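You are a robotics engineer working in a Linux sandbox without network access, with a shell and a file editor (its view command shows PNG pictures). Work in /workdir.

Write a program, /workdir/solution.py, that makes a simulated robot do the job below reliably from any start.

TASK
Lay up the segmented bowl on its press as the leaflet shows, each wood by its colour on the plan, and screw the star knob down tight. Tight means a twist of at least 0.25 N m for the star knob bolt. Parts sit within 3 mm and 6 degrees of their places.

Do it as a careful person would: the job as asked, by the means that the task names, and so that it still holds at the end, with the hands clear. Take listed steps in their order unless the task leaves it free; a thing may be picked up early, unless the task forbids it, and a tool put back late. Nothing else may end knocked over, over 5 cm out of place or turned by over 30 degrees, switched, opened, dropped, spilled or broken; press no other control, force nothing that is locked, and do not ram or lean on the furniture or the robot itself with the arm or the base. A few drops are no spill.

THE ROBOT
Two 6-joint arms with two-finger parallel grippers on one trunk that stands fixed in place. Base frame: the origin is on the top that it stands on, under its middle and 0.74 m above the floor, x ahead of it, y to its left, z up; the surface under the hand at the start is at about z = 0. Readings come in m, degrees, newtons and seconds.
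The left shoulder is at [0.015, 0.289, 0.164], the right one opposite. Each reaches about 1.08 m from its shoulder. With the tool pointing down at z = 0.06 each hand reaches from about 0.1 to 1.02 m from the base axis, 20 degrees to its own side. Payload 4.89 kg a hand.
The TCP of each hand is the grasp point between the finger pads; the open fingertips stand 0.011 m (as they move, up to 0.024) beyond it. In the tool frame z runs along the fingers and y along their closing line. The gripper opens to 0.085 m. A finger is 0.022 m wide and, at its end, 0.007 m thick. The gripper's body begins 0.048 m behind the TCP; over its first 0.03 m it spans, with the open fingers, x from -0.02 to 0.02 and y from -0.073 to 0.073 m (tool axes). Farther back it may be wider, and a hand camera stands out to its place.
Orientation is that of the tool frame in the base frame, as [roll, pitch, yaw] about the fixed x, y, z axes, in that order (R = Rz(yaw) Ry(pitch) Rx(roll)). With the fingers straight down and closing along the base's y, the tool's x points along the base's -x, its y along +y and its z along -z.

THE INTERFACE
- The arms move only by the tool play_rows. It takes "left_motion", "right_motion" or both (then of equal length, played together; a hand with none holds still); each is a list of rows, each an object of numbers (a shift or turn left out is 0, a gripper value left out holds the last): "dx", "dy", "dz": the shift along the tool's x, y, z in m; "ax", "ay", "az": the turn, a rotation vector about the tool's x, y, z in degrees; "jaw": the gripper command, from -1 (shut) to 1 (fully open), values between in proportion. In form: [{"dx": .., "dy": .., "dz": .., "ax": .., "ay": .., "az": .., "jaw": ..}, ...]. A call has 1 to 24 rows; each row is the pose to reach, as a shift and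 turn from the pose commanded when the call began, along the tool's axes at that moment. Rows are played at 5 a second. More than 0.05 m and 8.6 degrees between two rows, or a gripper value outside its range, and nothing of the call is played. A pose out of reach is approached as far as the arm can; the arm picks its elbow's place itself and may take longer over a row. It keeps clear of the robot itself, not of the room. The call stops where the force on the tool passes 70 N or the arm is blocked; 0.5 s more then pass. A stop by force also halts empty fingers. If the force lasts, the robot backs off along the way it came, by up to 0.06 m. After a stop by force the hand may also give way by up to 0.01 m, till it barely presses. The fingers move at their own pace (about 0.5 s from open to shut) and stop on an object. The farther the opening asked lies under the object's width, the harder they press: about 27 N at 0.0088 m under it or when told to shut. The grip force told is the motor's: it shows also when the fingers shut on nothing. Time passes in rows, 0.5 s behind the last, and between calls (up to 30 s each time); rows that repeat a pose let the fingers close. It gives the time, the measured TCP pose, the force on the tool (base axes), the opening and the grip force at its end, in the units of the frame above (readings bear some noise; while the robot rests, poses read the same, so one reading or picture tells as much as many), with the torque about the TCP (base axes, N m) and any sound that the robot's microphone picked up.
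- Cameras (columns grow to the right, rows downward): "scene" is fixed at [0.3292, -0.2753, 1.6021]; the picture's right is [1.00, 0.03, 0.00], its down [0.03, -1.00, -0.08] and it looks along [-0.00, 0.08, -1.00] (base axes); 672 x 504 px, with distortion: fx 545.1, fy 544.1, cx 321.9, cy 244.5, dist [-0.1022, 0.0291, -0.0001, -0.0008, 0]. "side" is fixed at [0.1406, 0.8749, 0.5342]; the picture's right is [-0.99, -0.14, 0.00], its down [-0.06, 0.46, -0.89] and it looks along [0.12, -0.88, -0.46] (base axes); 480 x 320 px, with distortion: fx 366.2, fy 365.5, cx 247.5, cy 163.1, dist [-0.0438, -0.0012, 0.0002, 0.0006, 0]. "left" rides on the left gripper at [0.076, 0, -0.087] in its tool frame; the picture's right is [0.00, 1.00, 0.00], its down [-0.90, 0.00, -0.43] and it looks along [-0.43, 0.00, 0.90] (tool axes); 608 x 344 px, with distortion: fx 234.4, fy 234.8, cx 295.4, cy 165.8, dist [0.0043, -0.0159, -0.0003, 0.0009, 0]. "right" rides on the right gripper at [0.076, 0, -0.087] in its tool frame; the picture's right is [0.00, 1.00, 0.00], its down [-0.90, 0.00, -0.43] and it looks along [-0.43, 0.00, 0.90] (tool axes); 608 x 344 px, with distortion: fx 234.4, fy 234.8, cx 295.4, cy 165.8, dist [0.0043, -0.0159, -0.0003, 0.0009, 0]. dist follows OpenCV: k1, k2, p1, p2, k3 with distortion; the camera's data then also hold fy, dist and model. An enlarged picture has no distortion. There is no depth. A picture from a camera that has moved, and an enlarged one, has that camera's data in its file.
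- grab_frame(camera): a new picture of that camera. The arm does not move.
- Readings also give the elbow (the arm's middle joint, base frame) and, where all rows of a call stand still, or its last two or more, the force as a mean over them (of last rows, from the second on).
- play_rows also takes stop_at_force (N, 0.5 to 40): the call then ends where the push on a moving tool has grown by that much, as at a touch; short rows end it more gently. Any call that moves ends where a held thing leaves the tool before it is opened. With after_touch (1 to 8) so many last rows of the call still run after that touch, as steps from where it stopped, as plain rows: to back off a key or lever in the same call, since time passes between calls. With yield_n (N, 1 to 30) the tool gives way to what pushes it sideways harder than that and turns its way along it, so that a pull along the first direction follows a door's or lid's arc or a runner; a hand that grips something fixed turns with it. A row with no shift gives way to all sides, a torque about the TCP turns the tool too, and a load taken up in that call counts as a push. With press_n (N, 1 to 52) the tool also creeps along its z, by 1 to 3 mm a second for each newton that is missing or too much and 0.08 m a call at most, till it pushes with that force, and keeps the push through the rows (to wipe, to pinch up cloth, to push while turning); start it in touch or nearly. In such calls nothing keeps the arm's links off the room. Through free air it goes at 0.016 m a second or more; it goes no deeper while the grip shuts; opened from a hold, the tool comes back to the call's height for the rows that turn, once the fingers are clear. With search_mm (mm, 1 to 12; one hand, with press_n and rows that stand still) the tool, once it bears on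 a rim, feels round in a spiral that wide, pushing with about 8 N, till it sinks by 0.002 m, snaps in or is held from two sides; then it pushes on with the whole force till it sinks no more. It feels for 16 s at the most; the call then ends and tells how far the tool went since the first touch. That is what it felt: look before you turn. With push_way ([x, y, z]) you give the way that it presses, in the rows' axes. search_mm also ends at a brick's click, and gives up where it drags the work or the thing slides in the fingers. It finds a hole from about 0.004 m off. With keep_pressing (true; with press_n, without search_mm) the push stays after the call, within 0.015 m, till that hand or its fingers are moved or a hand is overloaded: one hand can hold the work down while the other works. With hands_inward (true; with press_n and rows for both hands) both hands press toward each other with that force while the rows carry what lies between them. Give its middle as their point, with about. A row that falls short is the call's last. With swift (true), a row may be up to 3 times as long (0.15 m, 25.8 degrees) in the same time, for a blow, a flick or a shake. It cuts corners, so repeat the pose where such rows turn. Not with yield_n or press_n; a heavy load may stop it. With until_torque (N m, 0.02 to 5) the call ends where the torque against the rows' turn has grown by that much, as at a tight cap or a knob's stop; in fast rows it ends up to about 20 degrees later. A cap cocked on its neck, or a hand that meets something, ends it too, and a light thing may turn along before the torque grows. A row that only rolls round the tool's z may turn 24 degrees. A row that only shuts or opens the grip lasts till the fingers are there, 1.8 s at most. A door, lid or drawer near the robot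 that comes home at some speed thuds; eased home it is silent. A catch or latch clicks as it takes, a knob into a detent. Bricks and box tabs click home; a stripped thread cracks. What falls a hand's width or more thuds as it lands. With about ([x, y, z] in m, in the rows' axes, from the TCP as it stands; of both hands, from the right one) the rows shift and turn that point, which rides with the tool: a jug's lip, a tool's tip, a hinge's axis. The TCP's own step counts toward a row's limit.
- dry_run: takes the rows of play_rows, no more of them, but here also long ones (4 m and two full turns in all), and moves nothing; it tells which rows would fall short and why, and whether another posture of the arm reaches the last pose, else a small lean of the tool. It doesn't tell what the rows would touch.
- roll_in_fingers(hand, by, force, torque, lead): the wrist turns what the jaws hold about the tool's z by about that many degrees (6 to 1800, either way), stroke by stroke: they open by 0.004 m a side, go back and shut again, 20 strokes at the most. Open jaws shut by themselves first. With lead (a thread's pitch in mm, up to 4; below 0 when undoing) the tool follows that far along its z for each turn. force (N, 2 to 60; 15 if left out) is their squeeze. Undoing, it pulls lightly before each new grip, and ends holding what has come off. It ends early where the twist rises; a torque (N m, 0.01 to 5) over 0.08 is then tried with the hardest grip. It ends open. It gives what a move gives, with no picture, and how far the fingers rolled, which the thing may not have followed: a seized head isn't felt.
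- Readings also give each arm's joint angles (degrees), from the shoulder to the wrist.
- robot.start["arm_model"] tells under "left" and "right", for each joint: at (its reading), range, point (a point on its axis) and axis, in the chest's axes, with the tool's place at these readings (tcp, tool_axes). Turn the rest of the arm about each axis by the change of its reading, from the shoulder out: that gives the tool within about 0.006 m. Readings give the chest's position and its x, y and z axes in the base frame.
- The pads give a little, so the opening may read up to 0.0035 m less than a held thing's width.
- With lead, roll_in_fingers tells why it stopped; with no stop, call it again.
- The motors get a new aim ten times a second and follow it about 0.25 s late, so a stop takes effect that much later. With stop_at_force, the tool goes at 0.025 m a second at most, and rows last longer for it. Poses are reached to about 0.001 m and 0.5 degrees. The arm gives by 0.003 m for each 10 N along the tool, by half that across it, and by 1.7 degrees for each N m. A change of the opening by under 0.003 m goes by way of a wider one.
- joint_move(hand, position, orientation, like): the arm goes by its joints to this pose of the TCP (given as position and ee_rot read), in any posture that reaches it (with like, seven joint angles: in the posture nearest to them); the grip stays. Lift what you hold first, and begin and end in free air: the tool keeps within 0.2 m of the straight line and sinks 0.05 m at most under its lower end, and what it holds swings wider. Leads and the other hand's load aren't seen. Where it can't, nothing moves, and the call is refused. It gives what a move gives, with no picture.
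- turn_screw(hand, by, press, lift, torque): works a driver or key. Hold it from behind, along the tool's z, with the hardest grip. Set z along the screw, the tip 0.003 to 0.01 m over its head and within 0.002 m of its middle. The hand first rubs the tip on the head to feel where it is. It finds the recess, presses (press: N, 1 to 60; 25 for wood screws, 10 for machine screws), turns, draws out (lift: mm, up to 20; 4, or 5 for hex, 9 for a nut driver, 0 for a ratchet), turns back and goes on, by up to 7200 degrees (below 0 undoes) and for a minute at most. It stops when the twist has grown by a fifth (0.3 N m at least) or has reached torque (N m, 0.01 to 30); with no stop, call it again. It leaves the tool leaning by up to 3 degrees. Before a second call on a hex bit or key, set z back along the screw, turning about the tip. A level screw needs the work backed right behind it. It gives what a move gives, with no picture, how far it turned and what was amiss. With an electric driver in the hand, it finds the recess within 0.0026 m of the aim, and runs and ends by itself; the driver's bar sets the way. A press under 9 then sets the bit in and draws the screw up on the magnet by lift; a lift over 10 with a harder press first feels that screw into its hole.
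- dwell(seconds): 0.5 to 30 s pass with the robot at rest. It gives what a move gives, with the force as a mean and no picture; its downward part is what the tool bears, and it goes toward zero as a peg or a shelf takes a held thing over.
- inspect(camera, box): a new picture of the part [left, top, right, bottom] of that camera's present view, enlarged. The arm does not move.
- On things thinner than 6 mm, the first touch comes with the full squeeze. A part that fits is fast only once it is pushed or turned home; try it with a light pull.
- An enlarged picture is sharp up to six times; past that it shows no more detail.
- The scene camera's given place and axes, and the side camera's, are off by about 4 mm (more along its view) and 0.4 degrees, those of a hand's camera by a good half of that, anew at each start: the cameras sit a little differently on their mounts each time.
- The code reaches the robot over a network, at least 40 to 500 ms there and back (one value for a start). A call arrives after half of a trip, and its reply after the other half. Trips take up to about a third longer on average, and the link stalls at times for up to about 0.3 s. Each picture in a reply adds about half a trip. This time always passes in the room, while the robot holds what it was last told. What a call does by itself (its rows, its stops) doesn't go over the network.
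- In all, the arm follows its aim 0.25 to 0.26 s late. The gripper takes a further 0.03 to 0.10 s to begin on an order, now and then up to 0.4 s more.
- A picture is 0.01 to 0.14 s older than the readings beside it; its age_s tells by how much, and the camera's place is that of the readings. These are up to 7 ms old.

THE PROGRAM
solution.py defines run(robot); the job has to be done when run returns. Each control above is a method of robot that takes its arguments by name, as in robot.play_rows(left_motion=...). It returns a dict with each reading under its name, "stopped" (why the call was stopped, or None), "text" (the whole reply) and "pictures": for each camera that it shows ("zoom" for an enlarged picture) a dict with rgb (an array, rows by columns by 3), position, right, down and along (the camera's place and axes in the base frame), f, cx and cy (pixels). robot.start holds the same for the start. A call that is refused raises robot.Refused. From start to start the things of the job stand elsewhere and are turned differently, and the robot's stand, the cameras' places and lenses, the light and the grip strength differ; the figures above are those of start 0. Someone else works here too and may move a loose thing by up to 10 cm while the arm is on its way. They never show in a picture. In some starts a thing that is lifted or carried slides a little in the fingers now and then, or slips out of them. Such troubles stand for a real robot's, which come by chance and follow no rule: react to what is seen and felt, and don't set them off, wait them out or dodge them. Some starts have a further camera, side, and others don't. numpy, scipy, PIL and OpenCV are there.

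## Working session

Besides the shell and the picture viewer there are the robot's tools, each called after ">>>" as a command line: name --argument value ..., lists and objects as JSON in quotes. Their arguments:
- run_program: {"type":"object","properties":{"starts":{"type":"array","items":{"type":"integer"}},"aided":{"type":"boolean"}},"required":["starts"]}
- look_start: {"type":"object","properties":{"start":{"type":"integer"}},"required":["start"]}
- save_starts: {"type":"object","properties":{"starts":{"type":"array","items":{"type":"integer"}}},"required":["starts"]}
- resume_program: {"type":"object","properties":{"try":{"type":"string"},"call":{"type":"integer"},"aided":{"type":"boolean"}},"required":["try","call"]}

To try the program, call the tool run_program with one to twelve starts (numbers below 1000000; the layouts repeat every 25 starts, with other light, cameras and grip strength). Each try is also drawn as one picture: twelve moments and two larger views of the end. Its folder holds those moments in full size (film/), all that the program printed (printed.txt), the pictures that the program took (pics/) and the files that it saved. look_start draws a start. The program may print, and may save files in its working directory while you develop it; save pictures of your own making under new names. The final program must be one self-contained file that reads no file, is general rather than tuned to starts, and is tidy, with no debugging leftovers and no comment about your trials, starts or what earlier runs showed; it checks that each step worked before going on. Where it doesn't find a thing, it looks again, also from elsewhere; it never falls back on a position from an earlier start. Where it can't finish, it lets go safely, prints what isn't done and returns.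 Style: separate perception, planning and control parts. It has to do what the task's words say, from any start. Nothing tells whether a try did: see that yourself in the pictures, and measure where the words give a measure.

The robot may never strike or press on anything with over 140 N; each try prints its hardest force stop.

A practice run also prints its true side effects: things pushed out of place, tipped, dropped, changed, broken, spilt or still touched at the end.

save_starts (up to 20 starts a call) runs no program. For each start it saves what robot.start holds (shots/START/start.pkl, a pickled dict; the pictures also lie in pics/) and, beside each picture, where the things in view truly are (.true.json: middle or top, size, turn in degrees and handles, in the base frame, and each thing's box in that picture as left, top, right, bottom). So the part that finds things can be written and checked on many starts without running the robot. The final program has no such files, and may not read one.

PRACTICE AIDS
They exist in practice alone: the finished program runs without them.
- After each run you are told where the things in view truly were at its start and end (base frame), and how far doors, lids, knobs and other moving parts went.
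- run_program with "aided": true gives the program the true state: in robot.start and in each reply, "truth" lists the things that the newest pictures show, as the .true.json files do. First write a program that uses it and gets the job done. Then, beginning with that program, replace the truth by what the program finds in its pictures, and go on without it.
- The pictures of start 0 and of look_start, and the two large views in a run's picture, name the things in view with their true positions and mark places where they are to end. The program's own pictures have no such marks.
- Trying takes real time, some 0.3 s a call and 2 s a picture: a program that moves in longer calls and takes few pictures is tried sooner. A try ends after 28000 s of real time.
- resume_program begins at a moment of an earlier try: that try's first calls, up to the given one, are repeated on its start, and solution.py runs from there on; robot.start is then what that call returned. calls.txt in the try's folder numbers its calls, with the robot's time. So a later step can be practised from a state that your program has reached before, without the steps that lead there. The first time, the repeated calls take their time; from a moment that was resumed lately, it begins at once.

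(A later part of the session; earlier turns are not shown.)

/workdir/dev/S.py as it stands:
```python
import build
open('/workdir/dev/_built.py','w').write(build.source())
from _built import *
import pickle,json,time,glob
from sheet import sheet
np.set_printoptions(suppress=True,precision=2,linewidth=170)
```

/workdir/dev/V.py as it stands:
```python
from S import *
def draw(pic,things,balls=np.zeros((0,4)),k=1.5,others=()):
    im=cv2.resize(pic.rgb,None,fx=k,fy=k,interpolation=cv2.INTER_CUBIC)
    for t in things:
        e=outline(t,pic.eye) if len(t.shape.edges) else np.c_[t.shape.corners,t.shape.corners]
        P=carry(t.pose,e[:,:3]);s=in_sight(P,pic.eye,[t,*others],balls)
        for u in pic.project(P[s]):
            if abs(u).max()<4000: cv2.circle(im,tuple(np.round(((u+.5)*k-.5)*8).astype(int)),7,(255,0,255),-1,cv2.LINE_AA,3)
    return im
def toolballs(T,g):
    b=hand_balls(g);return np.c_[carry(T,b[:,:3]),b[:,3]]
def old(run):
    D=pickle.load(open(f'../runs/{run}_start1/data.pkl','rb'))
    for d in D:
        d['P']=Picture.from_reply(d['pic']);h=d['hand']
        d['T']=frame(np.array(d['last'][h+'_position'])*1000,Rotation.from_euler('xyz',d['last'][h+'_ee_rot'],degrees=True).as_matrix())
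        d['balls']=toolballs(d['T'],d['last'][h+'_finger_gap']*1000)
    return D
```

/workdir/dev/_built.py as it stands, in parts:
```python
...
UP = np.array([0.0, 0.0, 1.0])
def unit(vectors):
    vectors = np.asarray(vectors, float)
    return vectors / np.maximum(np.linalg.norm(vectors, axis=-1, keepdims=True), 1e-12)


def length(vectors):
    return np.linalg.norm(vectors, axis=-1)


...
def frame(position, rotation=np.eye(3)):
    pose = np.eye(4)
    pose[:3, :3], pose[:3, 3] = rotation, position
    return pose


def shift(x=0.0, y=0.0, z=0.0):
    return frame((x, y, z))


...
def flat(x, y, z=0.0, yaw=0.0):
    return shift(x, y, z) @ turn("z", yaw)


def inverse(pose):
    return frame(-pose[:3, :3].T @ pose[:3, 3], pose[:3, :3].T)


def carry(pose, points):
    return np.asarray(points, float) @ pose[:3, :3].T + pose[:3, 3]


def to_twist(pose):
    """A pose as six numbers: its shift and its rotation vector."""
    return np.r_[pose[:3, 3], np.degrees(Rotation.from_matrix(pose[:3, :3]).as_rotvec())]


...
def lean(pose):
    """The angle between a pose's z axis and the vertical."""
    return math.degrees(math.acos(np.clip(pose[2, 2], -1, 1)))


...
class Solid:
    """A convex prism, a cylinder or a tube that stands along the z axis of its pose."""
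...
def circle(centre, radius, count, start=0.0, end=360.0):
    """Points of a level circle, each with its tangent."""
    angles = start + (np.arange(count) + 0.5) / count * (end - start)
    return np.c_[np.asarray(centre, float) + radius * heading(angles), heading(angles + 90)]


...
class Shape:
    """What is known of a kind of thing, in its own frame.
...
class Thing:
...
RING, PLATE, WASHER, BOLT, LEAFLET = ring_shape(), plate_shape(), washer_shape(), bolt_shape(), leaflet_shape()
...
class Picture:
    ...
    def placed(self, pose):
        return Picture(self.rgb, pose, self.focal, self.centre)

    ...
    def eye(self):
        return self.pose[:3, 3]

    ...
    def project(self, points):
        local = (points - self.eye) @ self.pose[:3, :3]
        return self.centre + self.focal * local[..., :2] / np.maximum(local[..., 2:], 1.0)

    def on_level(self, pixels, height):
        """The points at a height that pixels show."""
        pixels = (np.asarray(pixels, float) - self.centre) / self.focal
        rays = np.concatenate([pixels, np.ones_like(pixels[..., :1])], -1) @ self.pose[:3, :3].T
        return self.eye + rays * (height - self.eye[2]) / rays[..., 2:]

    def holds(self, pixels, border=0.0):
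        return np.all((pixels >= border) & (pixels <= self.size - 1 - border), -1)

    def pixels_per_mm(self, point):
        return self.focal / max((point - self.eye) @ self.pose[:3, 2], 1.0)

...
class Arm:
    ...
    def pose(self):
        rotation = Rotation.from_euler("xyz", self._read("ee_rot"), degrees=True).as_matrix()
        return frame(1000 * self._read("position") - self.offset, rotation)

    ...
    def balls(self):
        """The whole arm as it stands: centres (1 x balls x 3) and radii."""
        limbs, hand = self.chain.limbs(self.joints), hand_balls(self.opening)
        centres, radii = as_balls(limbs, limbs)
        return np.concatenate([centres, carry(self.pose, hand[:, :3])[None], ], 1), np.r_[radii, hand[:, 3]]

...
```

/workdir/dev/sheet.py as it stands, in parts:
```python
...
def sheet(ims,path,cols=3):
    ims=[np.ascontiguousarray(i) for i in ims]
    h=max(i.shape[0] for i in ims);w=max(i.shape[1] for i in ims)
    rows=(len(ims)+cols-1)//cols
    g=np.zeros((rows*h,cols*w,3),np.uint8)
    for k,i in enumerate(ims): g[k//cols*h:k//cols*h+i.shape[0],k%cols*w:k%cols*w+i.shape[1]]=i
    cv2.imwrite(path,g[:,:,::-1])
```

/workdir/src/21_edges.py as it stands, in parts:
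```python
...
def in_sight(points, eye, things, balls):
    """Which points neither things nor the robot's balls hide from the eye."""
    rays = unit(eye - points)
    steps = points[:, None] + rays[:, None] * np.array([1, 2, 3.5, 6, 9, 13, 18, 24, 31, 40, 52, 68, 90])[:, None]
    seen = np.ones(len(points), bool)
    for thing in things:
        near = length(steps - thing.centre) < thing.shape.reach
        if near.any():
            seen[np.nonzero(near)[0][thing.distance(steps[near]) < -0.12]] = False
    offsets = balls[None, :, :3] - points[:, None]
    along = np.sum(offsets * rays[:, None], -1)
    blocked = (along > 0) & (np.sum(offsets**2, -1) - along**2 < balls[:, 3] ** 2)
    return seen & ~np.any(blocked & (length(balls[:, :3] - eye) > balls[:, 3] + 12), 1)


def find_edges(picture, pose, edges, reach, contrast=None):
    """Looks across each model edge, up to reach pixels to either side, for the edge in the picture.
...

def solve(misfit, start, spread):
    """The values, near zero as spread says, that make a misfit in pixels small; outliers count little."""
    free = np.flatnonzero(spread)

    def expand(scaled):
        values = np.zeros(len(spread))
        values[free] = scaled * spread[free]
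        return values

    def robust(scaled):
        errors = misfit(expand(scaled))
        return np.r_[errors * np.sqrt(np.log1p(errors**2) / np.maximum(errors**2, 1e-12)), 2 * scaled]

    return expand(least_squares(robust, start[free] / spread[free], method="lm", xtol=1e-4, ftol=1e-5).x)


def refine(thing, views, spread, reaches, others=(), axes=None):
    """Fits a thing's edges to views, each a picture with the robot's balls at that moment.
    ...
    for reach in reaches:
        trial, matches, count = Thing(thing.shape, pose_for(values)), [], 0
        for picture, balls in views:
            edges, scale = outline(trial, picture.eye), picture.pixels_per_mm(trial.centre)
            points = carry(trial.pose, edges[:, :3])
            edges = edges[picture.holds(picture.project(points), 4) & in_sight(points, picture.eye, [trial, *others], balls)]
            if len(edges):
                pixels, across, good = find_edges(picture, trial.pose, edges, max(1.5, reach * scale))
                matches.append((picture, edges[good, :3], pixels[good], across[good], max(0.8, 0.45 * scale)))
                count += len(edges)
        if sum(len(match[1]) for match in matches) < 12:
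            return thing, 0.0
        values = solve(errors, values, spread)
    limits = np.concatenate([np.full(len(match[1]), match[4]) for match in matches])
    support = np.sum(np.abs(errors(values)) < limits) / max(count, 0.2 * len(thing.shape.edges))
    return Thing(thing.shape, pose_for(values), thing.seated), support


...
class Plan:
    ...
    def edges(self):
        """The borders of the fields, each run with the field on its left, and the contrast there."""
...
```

View /workdir/dev/a.png

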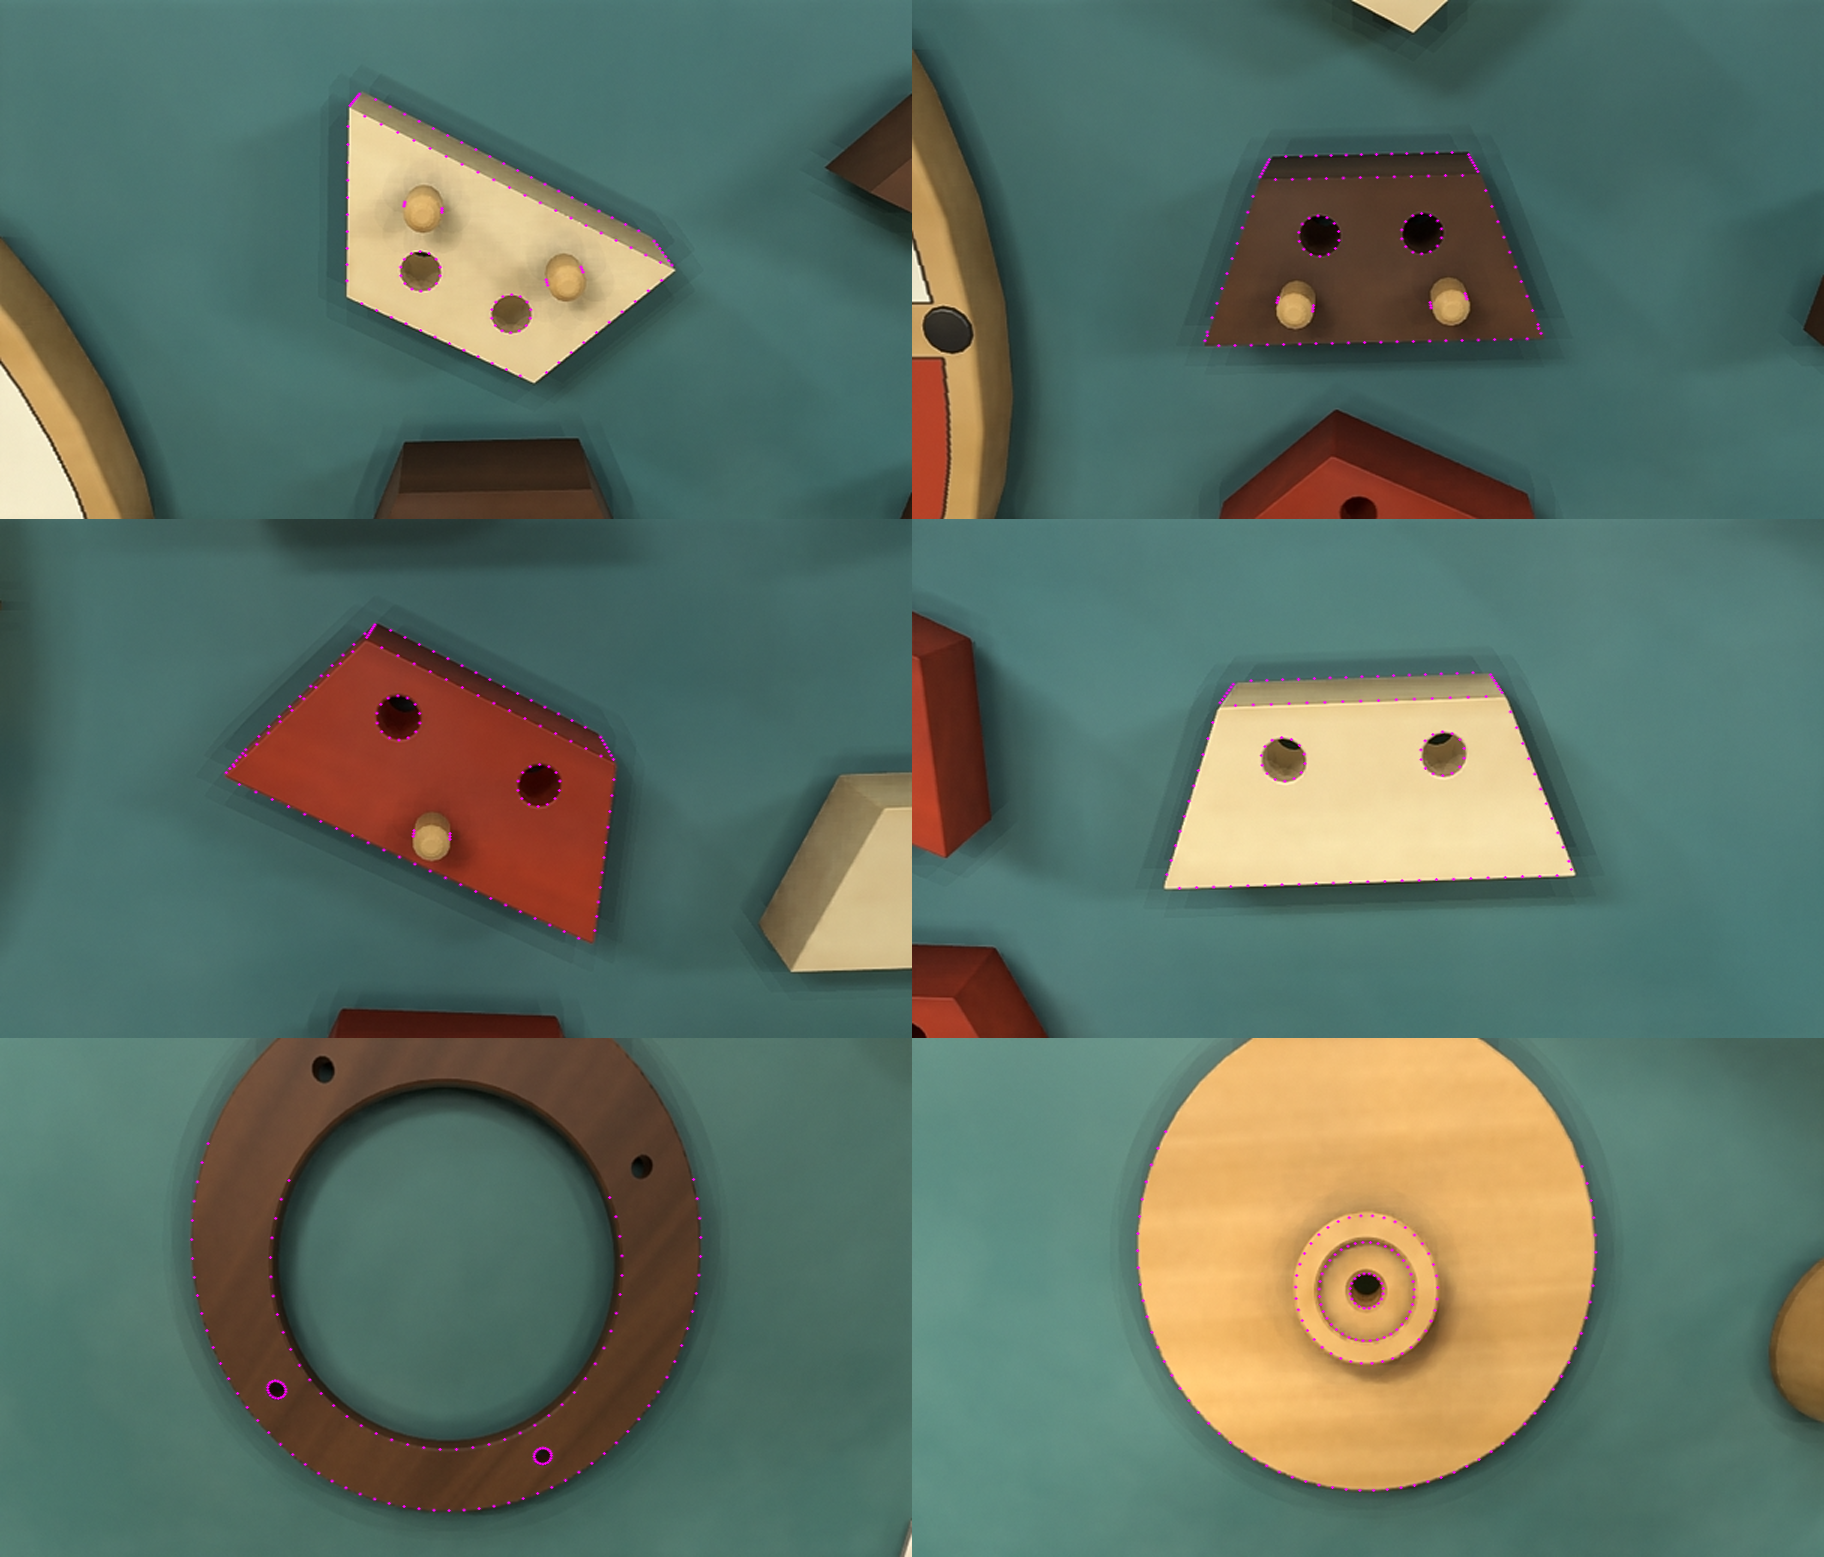

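```bash
cd /workdir/src; python - <<'EOF'
s=open('21_edges.py').read()
s=s.replace('''    blocked = (along > 0) & (np.sum(offsets**2, -1) - along**2 < balls[:, 3] ** 2)
    return seen & ~np.any(blocked & (length(balls[:, :3] - eye) > balls[:, 3] + 12), 1)
''','''    between = (along > 0) & (along < length(eye - points)[:, None] - balls[:, 3])
    return seen & ~np.any(between & (np.sum(offsets**2, -1) - along**2 < balls[:, 3] ** 2), 1)
''')
s=s.replace('''def solve(misfit''','''def rightly_matched(model, found, across, scale):
    """Which edges found in a picture lie nearer to their own model edge than to one beside it."""
    aside = np.sum((model[None] - model[:, None]) * across[:, None], -1)
    error = np.sum((found - model) * across, 1)[:, None]
    ahead = np.sqrt(np.maximum(length(model[None] - model[:, None]) ** 2 - aside**2, 0))
    rival = (np.abs(across @ across.T) > 0.95) & (ahead < 3 * scale) & (np.abs(aside) > 0.3 * scale + 0.15 * ahead)
    return ~np.any(rival & (np.abs(error - aside) < np.abs(error)), 1)


def solve(misfit''')
s=s.replace('''                matches.append((picture, edges[good, :3], pixels[good], across[good], max(0.8, 0.45 * scale)))
                count += len(edges)
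''','''                own = rightly_matched(picture.project(carry(trial.pose, edges[:, :3])), pixels, across, scale)
                good &= own
                matches.append((picture, edges[good, :3], pixels[good], across[good], max(0.8, 0.45 * scale)))
                count += own.sum()
''')
open('21_edges.py','w').write(s)
EOF
cd ../dev; cat > e2.py <<'EOF'
from V import *
D=old('005');C=pickle.load(open('cal2.pkl','rb'))
def V(*tags): return [(d['P'].placed(d['P'].pose@C[d['hand']][1]),d['balls']) for d in D if d['tag'] in tags]
def circfit(vs,th,circs,n=60):
    circs=np.array(circs,float);c0=circs.copy();xy=np.zeros(2)
    for it in range(6):
        M=[]
        for p,b in vs:
            T=th.pose@shift(*xy);E=np.vstack([circle((0,0,z),r,max(16,int(2*r))) for r,z in circs]);idx=np.concatenate([[k]*max(16,int(2*r)) for k,(r,z) in enumerate(circs)])
            P=carry(T,E[:,:3]);ok=p.holds(p.project(P),4)&in_sight(P,p.eye,[Thing(th.shape,T)],b);E=E[ok];idx=idx[ok];sc=p.pixels_per_mm(th.centre)
            px,ac,g=find_edges(p,T,E,max(1.5,.7*sc));g&=rightly_matched(p.project(P[ok]),px,ac,sc)
            M.append((p,unit(E[g,:3]*(1,1,0)),idx[g],px[g],ac[g]))
        def res(x):
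            c=x[2:].reshape(-1,2)
            return np.concatenate([np.sum((p.project(carry(th.pose@shift(*x[:2]),u*c[i,:1]+UP*c[i,1:]))-px)*ac,1) for p,u,i,px,ac in M]+[(c-c0).ravel()*.3])
        s=least_squares(res,np.r_[xy,circs.ravel()],loss='cauchy',f_scale=.4);xy=s.x[:2];circs=s.x[2:].reshape(-1,2)
    cnt=np.bincount(np.concatenate([m[2] for m in M]),minlength=len(circs))
    print(th.shape.name,(th.pose@shift(*xy))[:3,3],np.median(abs(s.fun)));print(np.c_[circs,cnt].round(2).tolist())
    sh=Shape('x','',th.shape.solids,np.vstack([circle((0,0,z),r,max(16,int(2*r))) for r,z in circs]))
    return [draw(p,[Thing(sh,th.pose@shift(*xy))],b)[:,200:-200] for p,b in vs]
ims=[]
ims+=circfit(V('ring'),Thing(RING,flat(567.25,-280.55,0,30.6)),[(93,11.5),(93,.5),(64.5,12),(63,10.5),(63,.5)])[1:3]
ims+=circfit(V('boss','plate'),Thing(PLATE,flat(308.1,-456.5)),[(85,14),(85,6),(25,34),(25,15),(24,35),(17,35),(15.8,33.8),(15.8,31),(7.2,31),(5.7,29.5)])[1:8:2]
w=V('washer');p=w[0][0];c=p.on_level((302,150),12)
th,s=refine(Thing(WASHER,flat(*c[:2])),w,(5,5,3,0,0,0),(3,2,1,.5));print(to_twist(th.pose),s)
ims+=circfit(w,Thing(WASHER,flat(*th.pose[:2,3])),[(15,11),(14,12),(15,1),(7.2,12),(5.7,10.5)])[:3]
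sheet(ims,'a.png',3)
EOF
python e2.py
```

```text
rim ring [ 567.41 -280.52    0.  ] 0.23819698461466135
[[93.27, 10.47, 449.0], [93.07, 3.35, 21.0], [64.83, 12.82, 367.0], [63.86, 11.37, 536.0], [63.0, 0.5, 0.0]]
pressure plate [ 308.05 -456.58    0.  ] 0.3056916525735882
[[84.25, 14.5, 783.0], [86.99, 9.08, 27.0], [25.05, 35.51, 406.0], [24.94, 15.49, 122.0], [24.09, 36.74, 259.0], [16.91, 35.43, 330.0], [15.72, 34.56, 176.0], [15.08, 31.95, 201.0], [7.27, 32.72, 145.0], [5.73, 31.16, 160.0]]
[ 112.52 -121.32    1.75    0.      0.      0.  ] 0.8777777777777778
washer [ 112.6  -121.25    0.  ] 0.23936786017669806
[[15.04, 12.66, 149.0], [15.04, 12.66, 149.0], [15.6, 1.09, 72.0], [7.3, 12.66, 79.0], [5.77, 11.11, 77.0]]
```

View /workdir/dev/a.png

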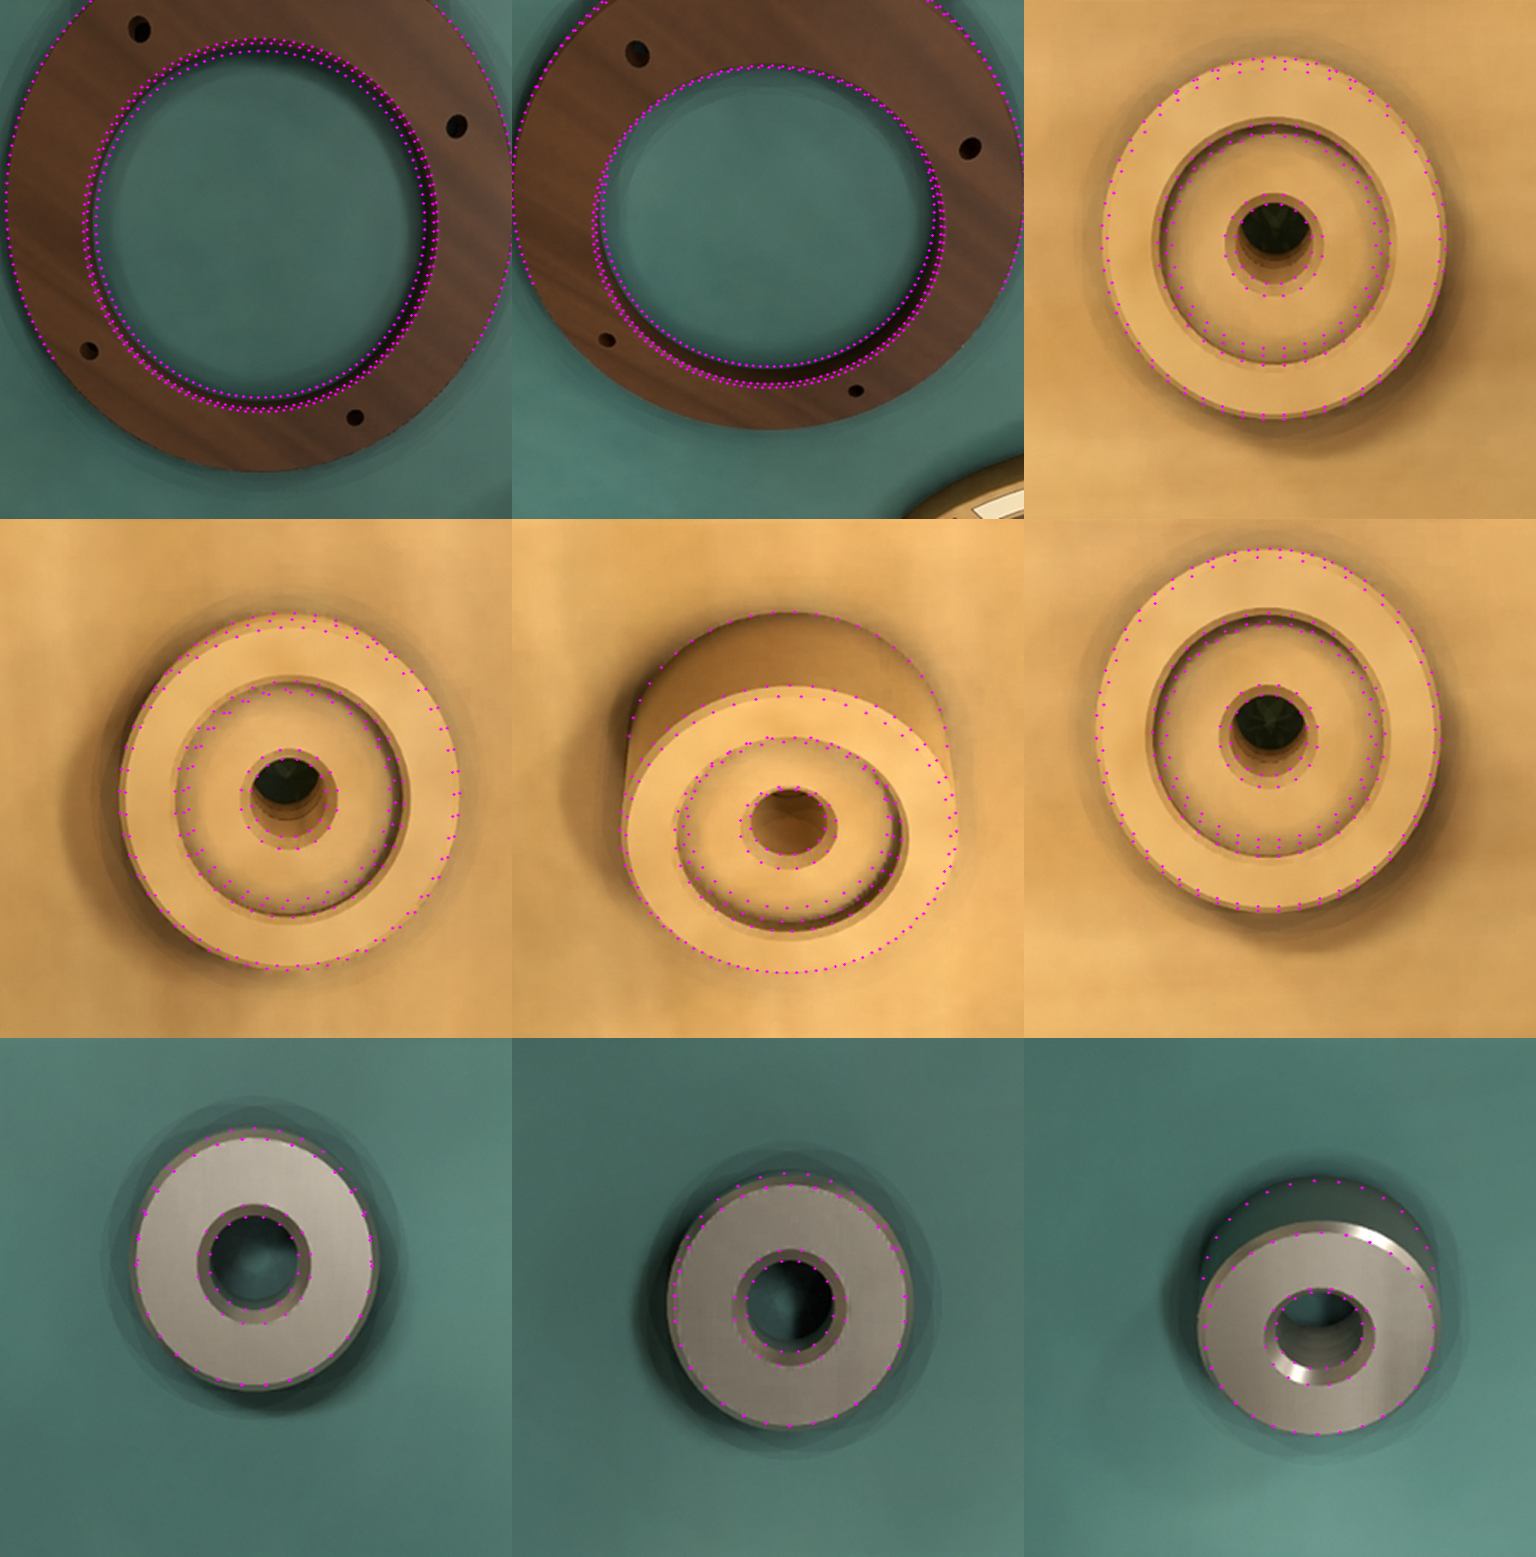

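```bash
cd /workdir/dev; python - <<'EOF'
s=open('e2.py').read()
s=s[:s.index('ims=[]')]+'''
ims=[]
R2=Shape('ring','',[Solid(0,10.5,92.3,63.8),Solid(0,11.7,91,65)]);P2=Shape('plate','',[Solid(6,14.5,83),Solid(15,34.5,24.5,17),Solid(15,35.5,23.5,18),Solid(0,30,24,6.2),Solid(0,31.5,24,8)])
W2=Shape('w','',[Solid(0,10.5,15.6,6.2),Solid(0,11.7,14.5,7.7)])
ims+=circfit(V('ring'),Thing(R2,flat(567.25,-280.55,0,30.6)),[(93,11.5),(93,.5),(64.5,12),(63,10.5),(63,.5)])[1:3]
ims+=circfit(V('boss','plate'),Thing(P2,flat(308.1,-456.5)),[(84,15),(84,6),(25,35),(25,16),(24,36),(17.6,36),(16.3,34.7),(16.3,32),(7.2,32),(5.7,30.5)])[1:8:2]
ims+=circfit(V('washer'),Thing(W2,flat(112.6,-121.25)),[(16,11.3),(15,12.3),(16,1),(7.2,12.3),(5.7,10.8)])[:3]
b=V('bolt')
def tri(views,uvs):
    A=[];B=[]
    for (p,_),uv in zip(views,uvs):
        d=unit(p.on_level(uv,0)-p.eye);M=np.eye(3)-np.outer(d,d);A.append(M);B.append(M@p.eye)
    return np.linalg.lstsq(np.vstack(A),np.concatenate(B))[0]
tip=tri(b,[(338.5,274),(199,207),(196,196),(332,273),(410,197)]);neck=tri(b,[(281,86),(391,149),(383,160),(272,83),(215,158)]);print(tip,neck,length(tip-neck))
z=unit(neck-tip);y=unit(np.cross(UP,z));T=frame(neck,np.c_[np.cross(y,z),y,z]);print(lean(T))
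out=[]
for p,_ in b:
    n=np.arange(-115,35,.2);m=np.arange(-35,35,.2);X,Y=np.meshgrid(n,m)
    e=carry(inverse(T),p.eye);side=unit(np.cross((0,0,1),e));px=p.project(carry(T,X[...,None]*UP+Y[...,None]*side)).astype(np.float32)
    im=(255*(cv2.remap(p.rgb,px,None,cv2.INTER_CUBIC)/255.)**.6).astype(np.uint8)
    im[::25,::5]=(255,0,255);im[::5,::25]=(255,0,255);im[175,::2]=(255,0,0);im[::2,575]=(255,0,0);out.append(im);print(e)
sheet(out,'b.png',2)
sheet(ims,'a.png',3)
'''
open('e3.py','w').write(s)
EOF
python e3.py
```

```text
ring [ 567.43 -280.51    0.  ] 0.22806425958861531
[[93.19, 10.75, 731.0], [93.33, 9.31, 65.0], [64.04, 10.83, 598.0], [63.84, 1.26, 50.0], [64.21, 0.77, 494.0]]
plate [ 308.07 -456.57    0.  ] 0.3099195887430189
[[84.25, 14.5, 778.0], [84.18, 7.26, 43.0], [25.06, 35.48, 402.0], [25.0, 15.61, 151.0], [24.08, 36.74, 257.0], [17.79, 36.7, 252.0], [16.88, 35.44, 249.0], [15.81, 33.65, 257.0], [7.27, 32.69, 144.0], [5.73, 31.14, 160.0]]
w [ 112.6  -121.25    0.  ] 0.24897581659744727
[[16.05, 11.49, 150.0], [15.04, 12.66, 149.0], [16.08, 0.55, 59.0], [7.3, 12.66, 79.0], [5.77, 11.11, 77.0]]
[ 294.11 -141.61    4.71] [ 197.05 -172.94   21.84] 103.42185209344728
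80.46725526048967
[-241.16   -8.26   31.2 ]
[-243.71   33.05    8.78]
[-228.4   142.97   44.52]
[-241.54  -12.     29.51]
[-244.52  -33.9     3.91]
```

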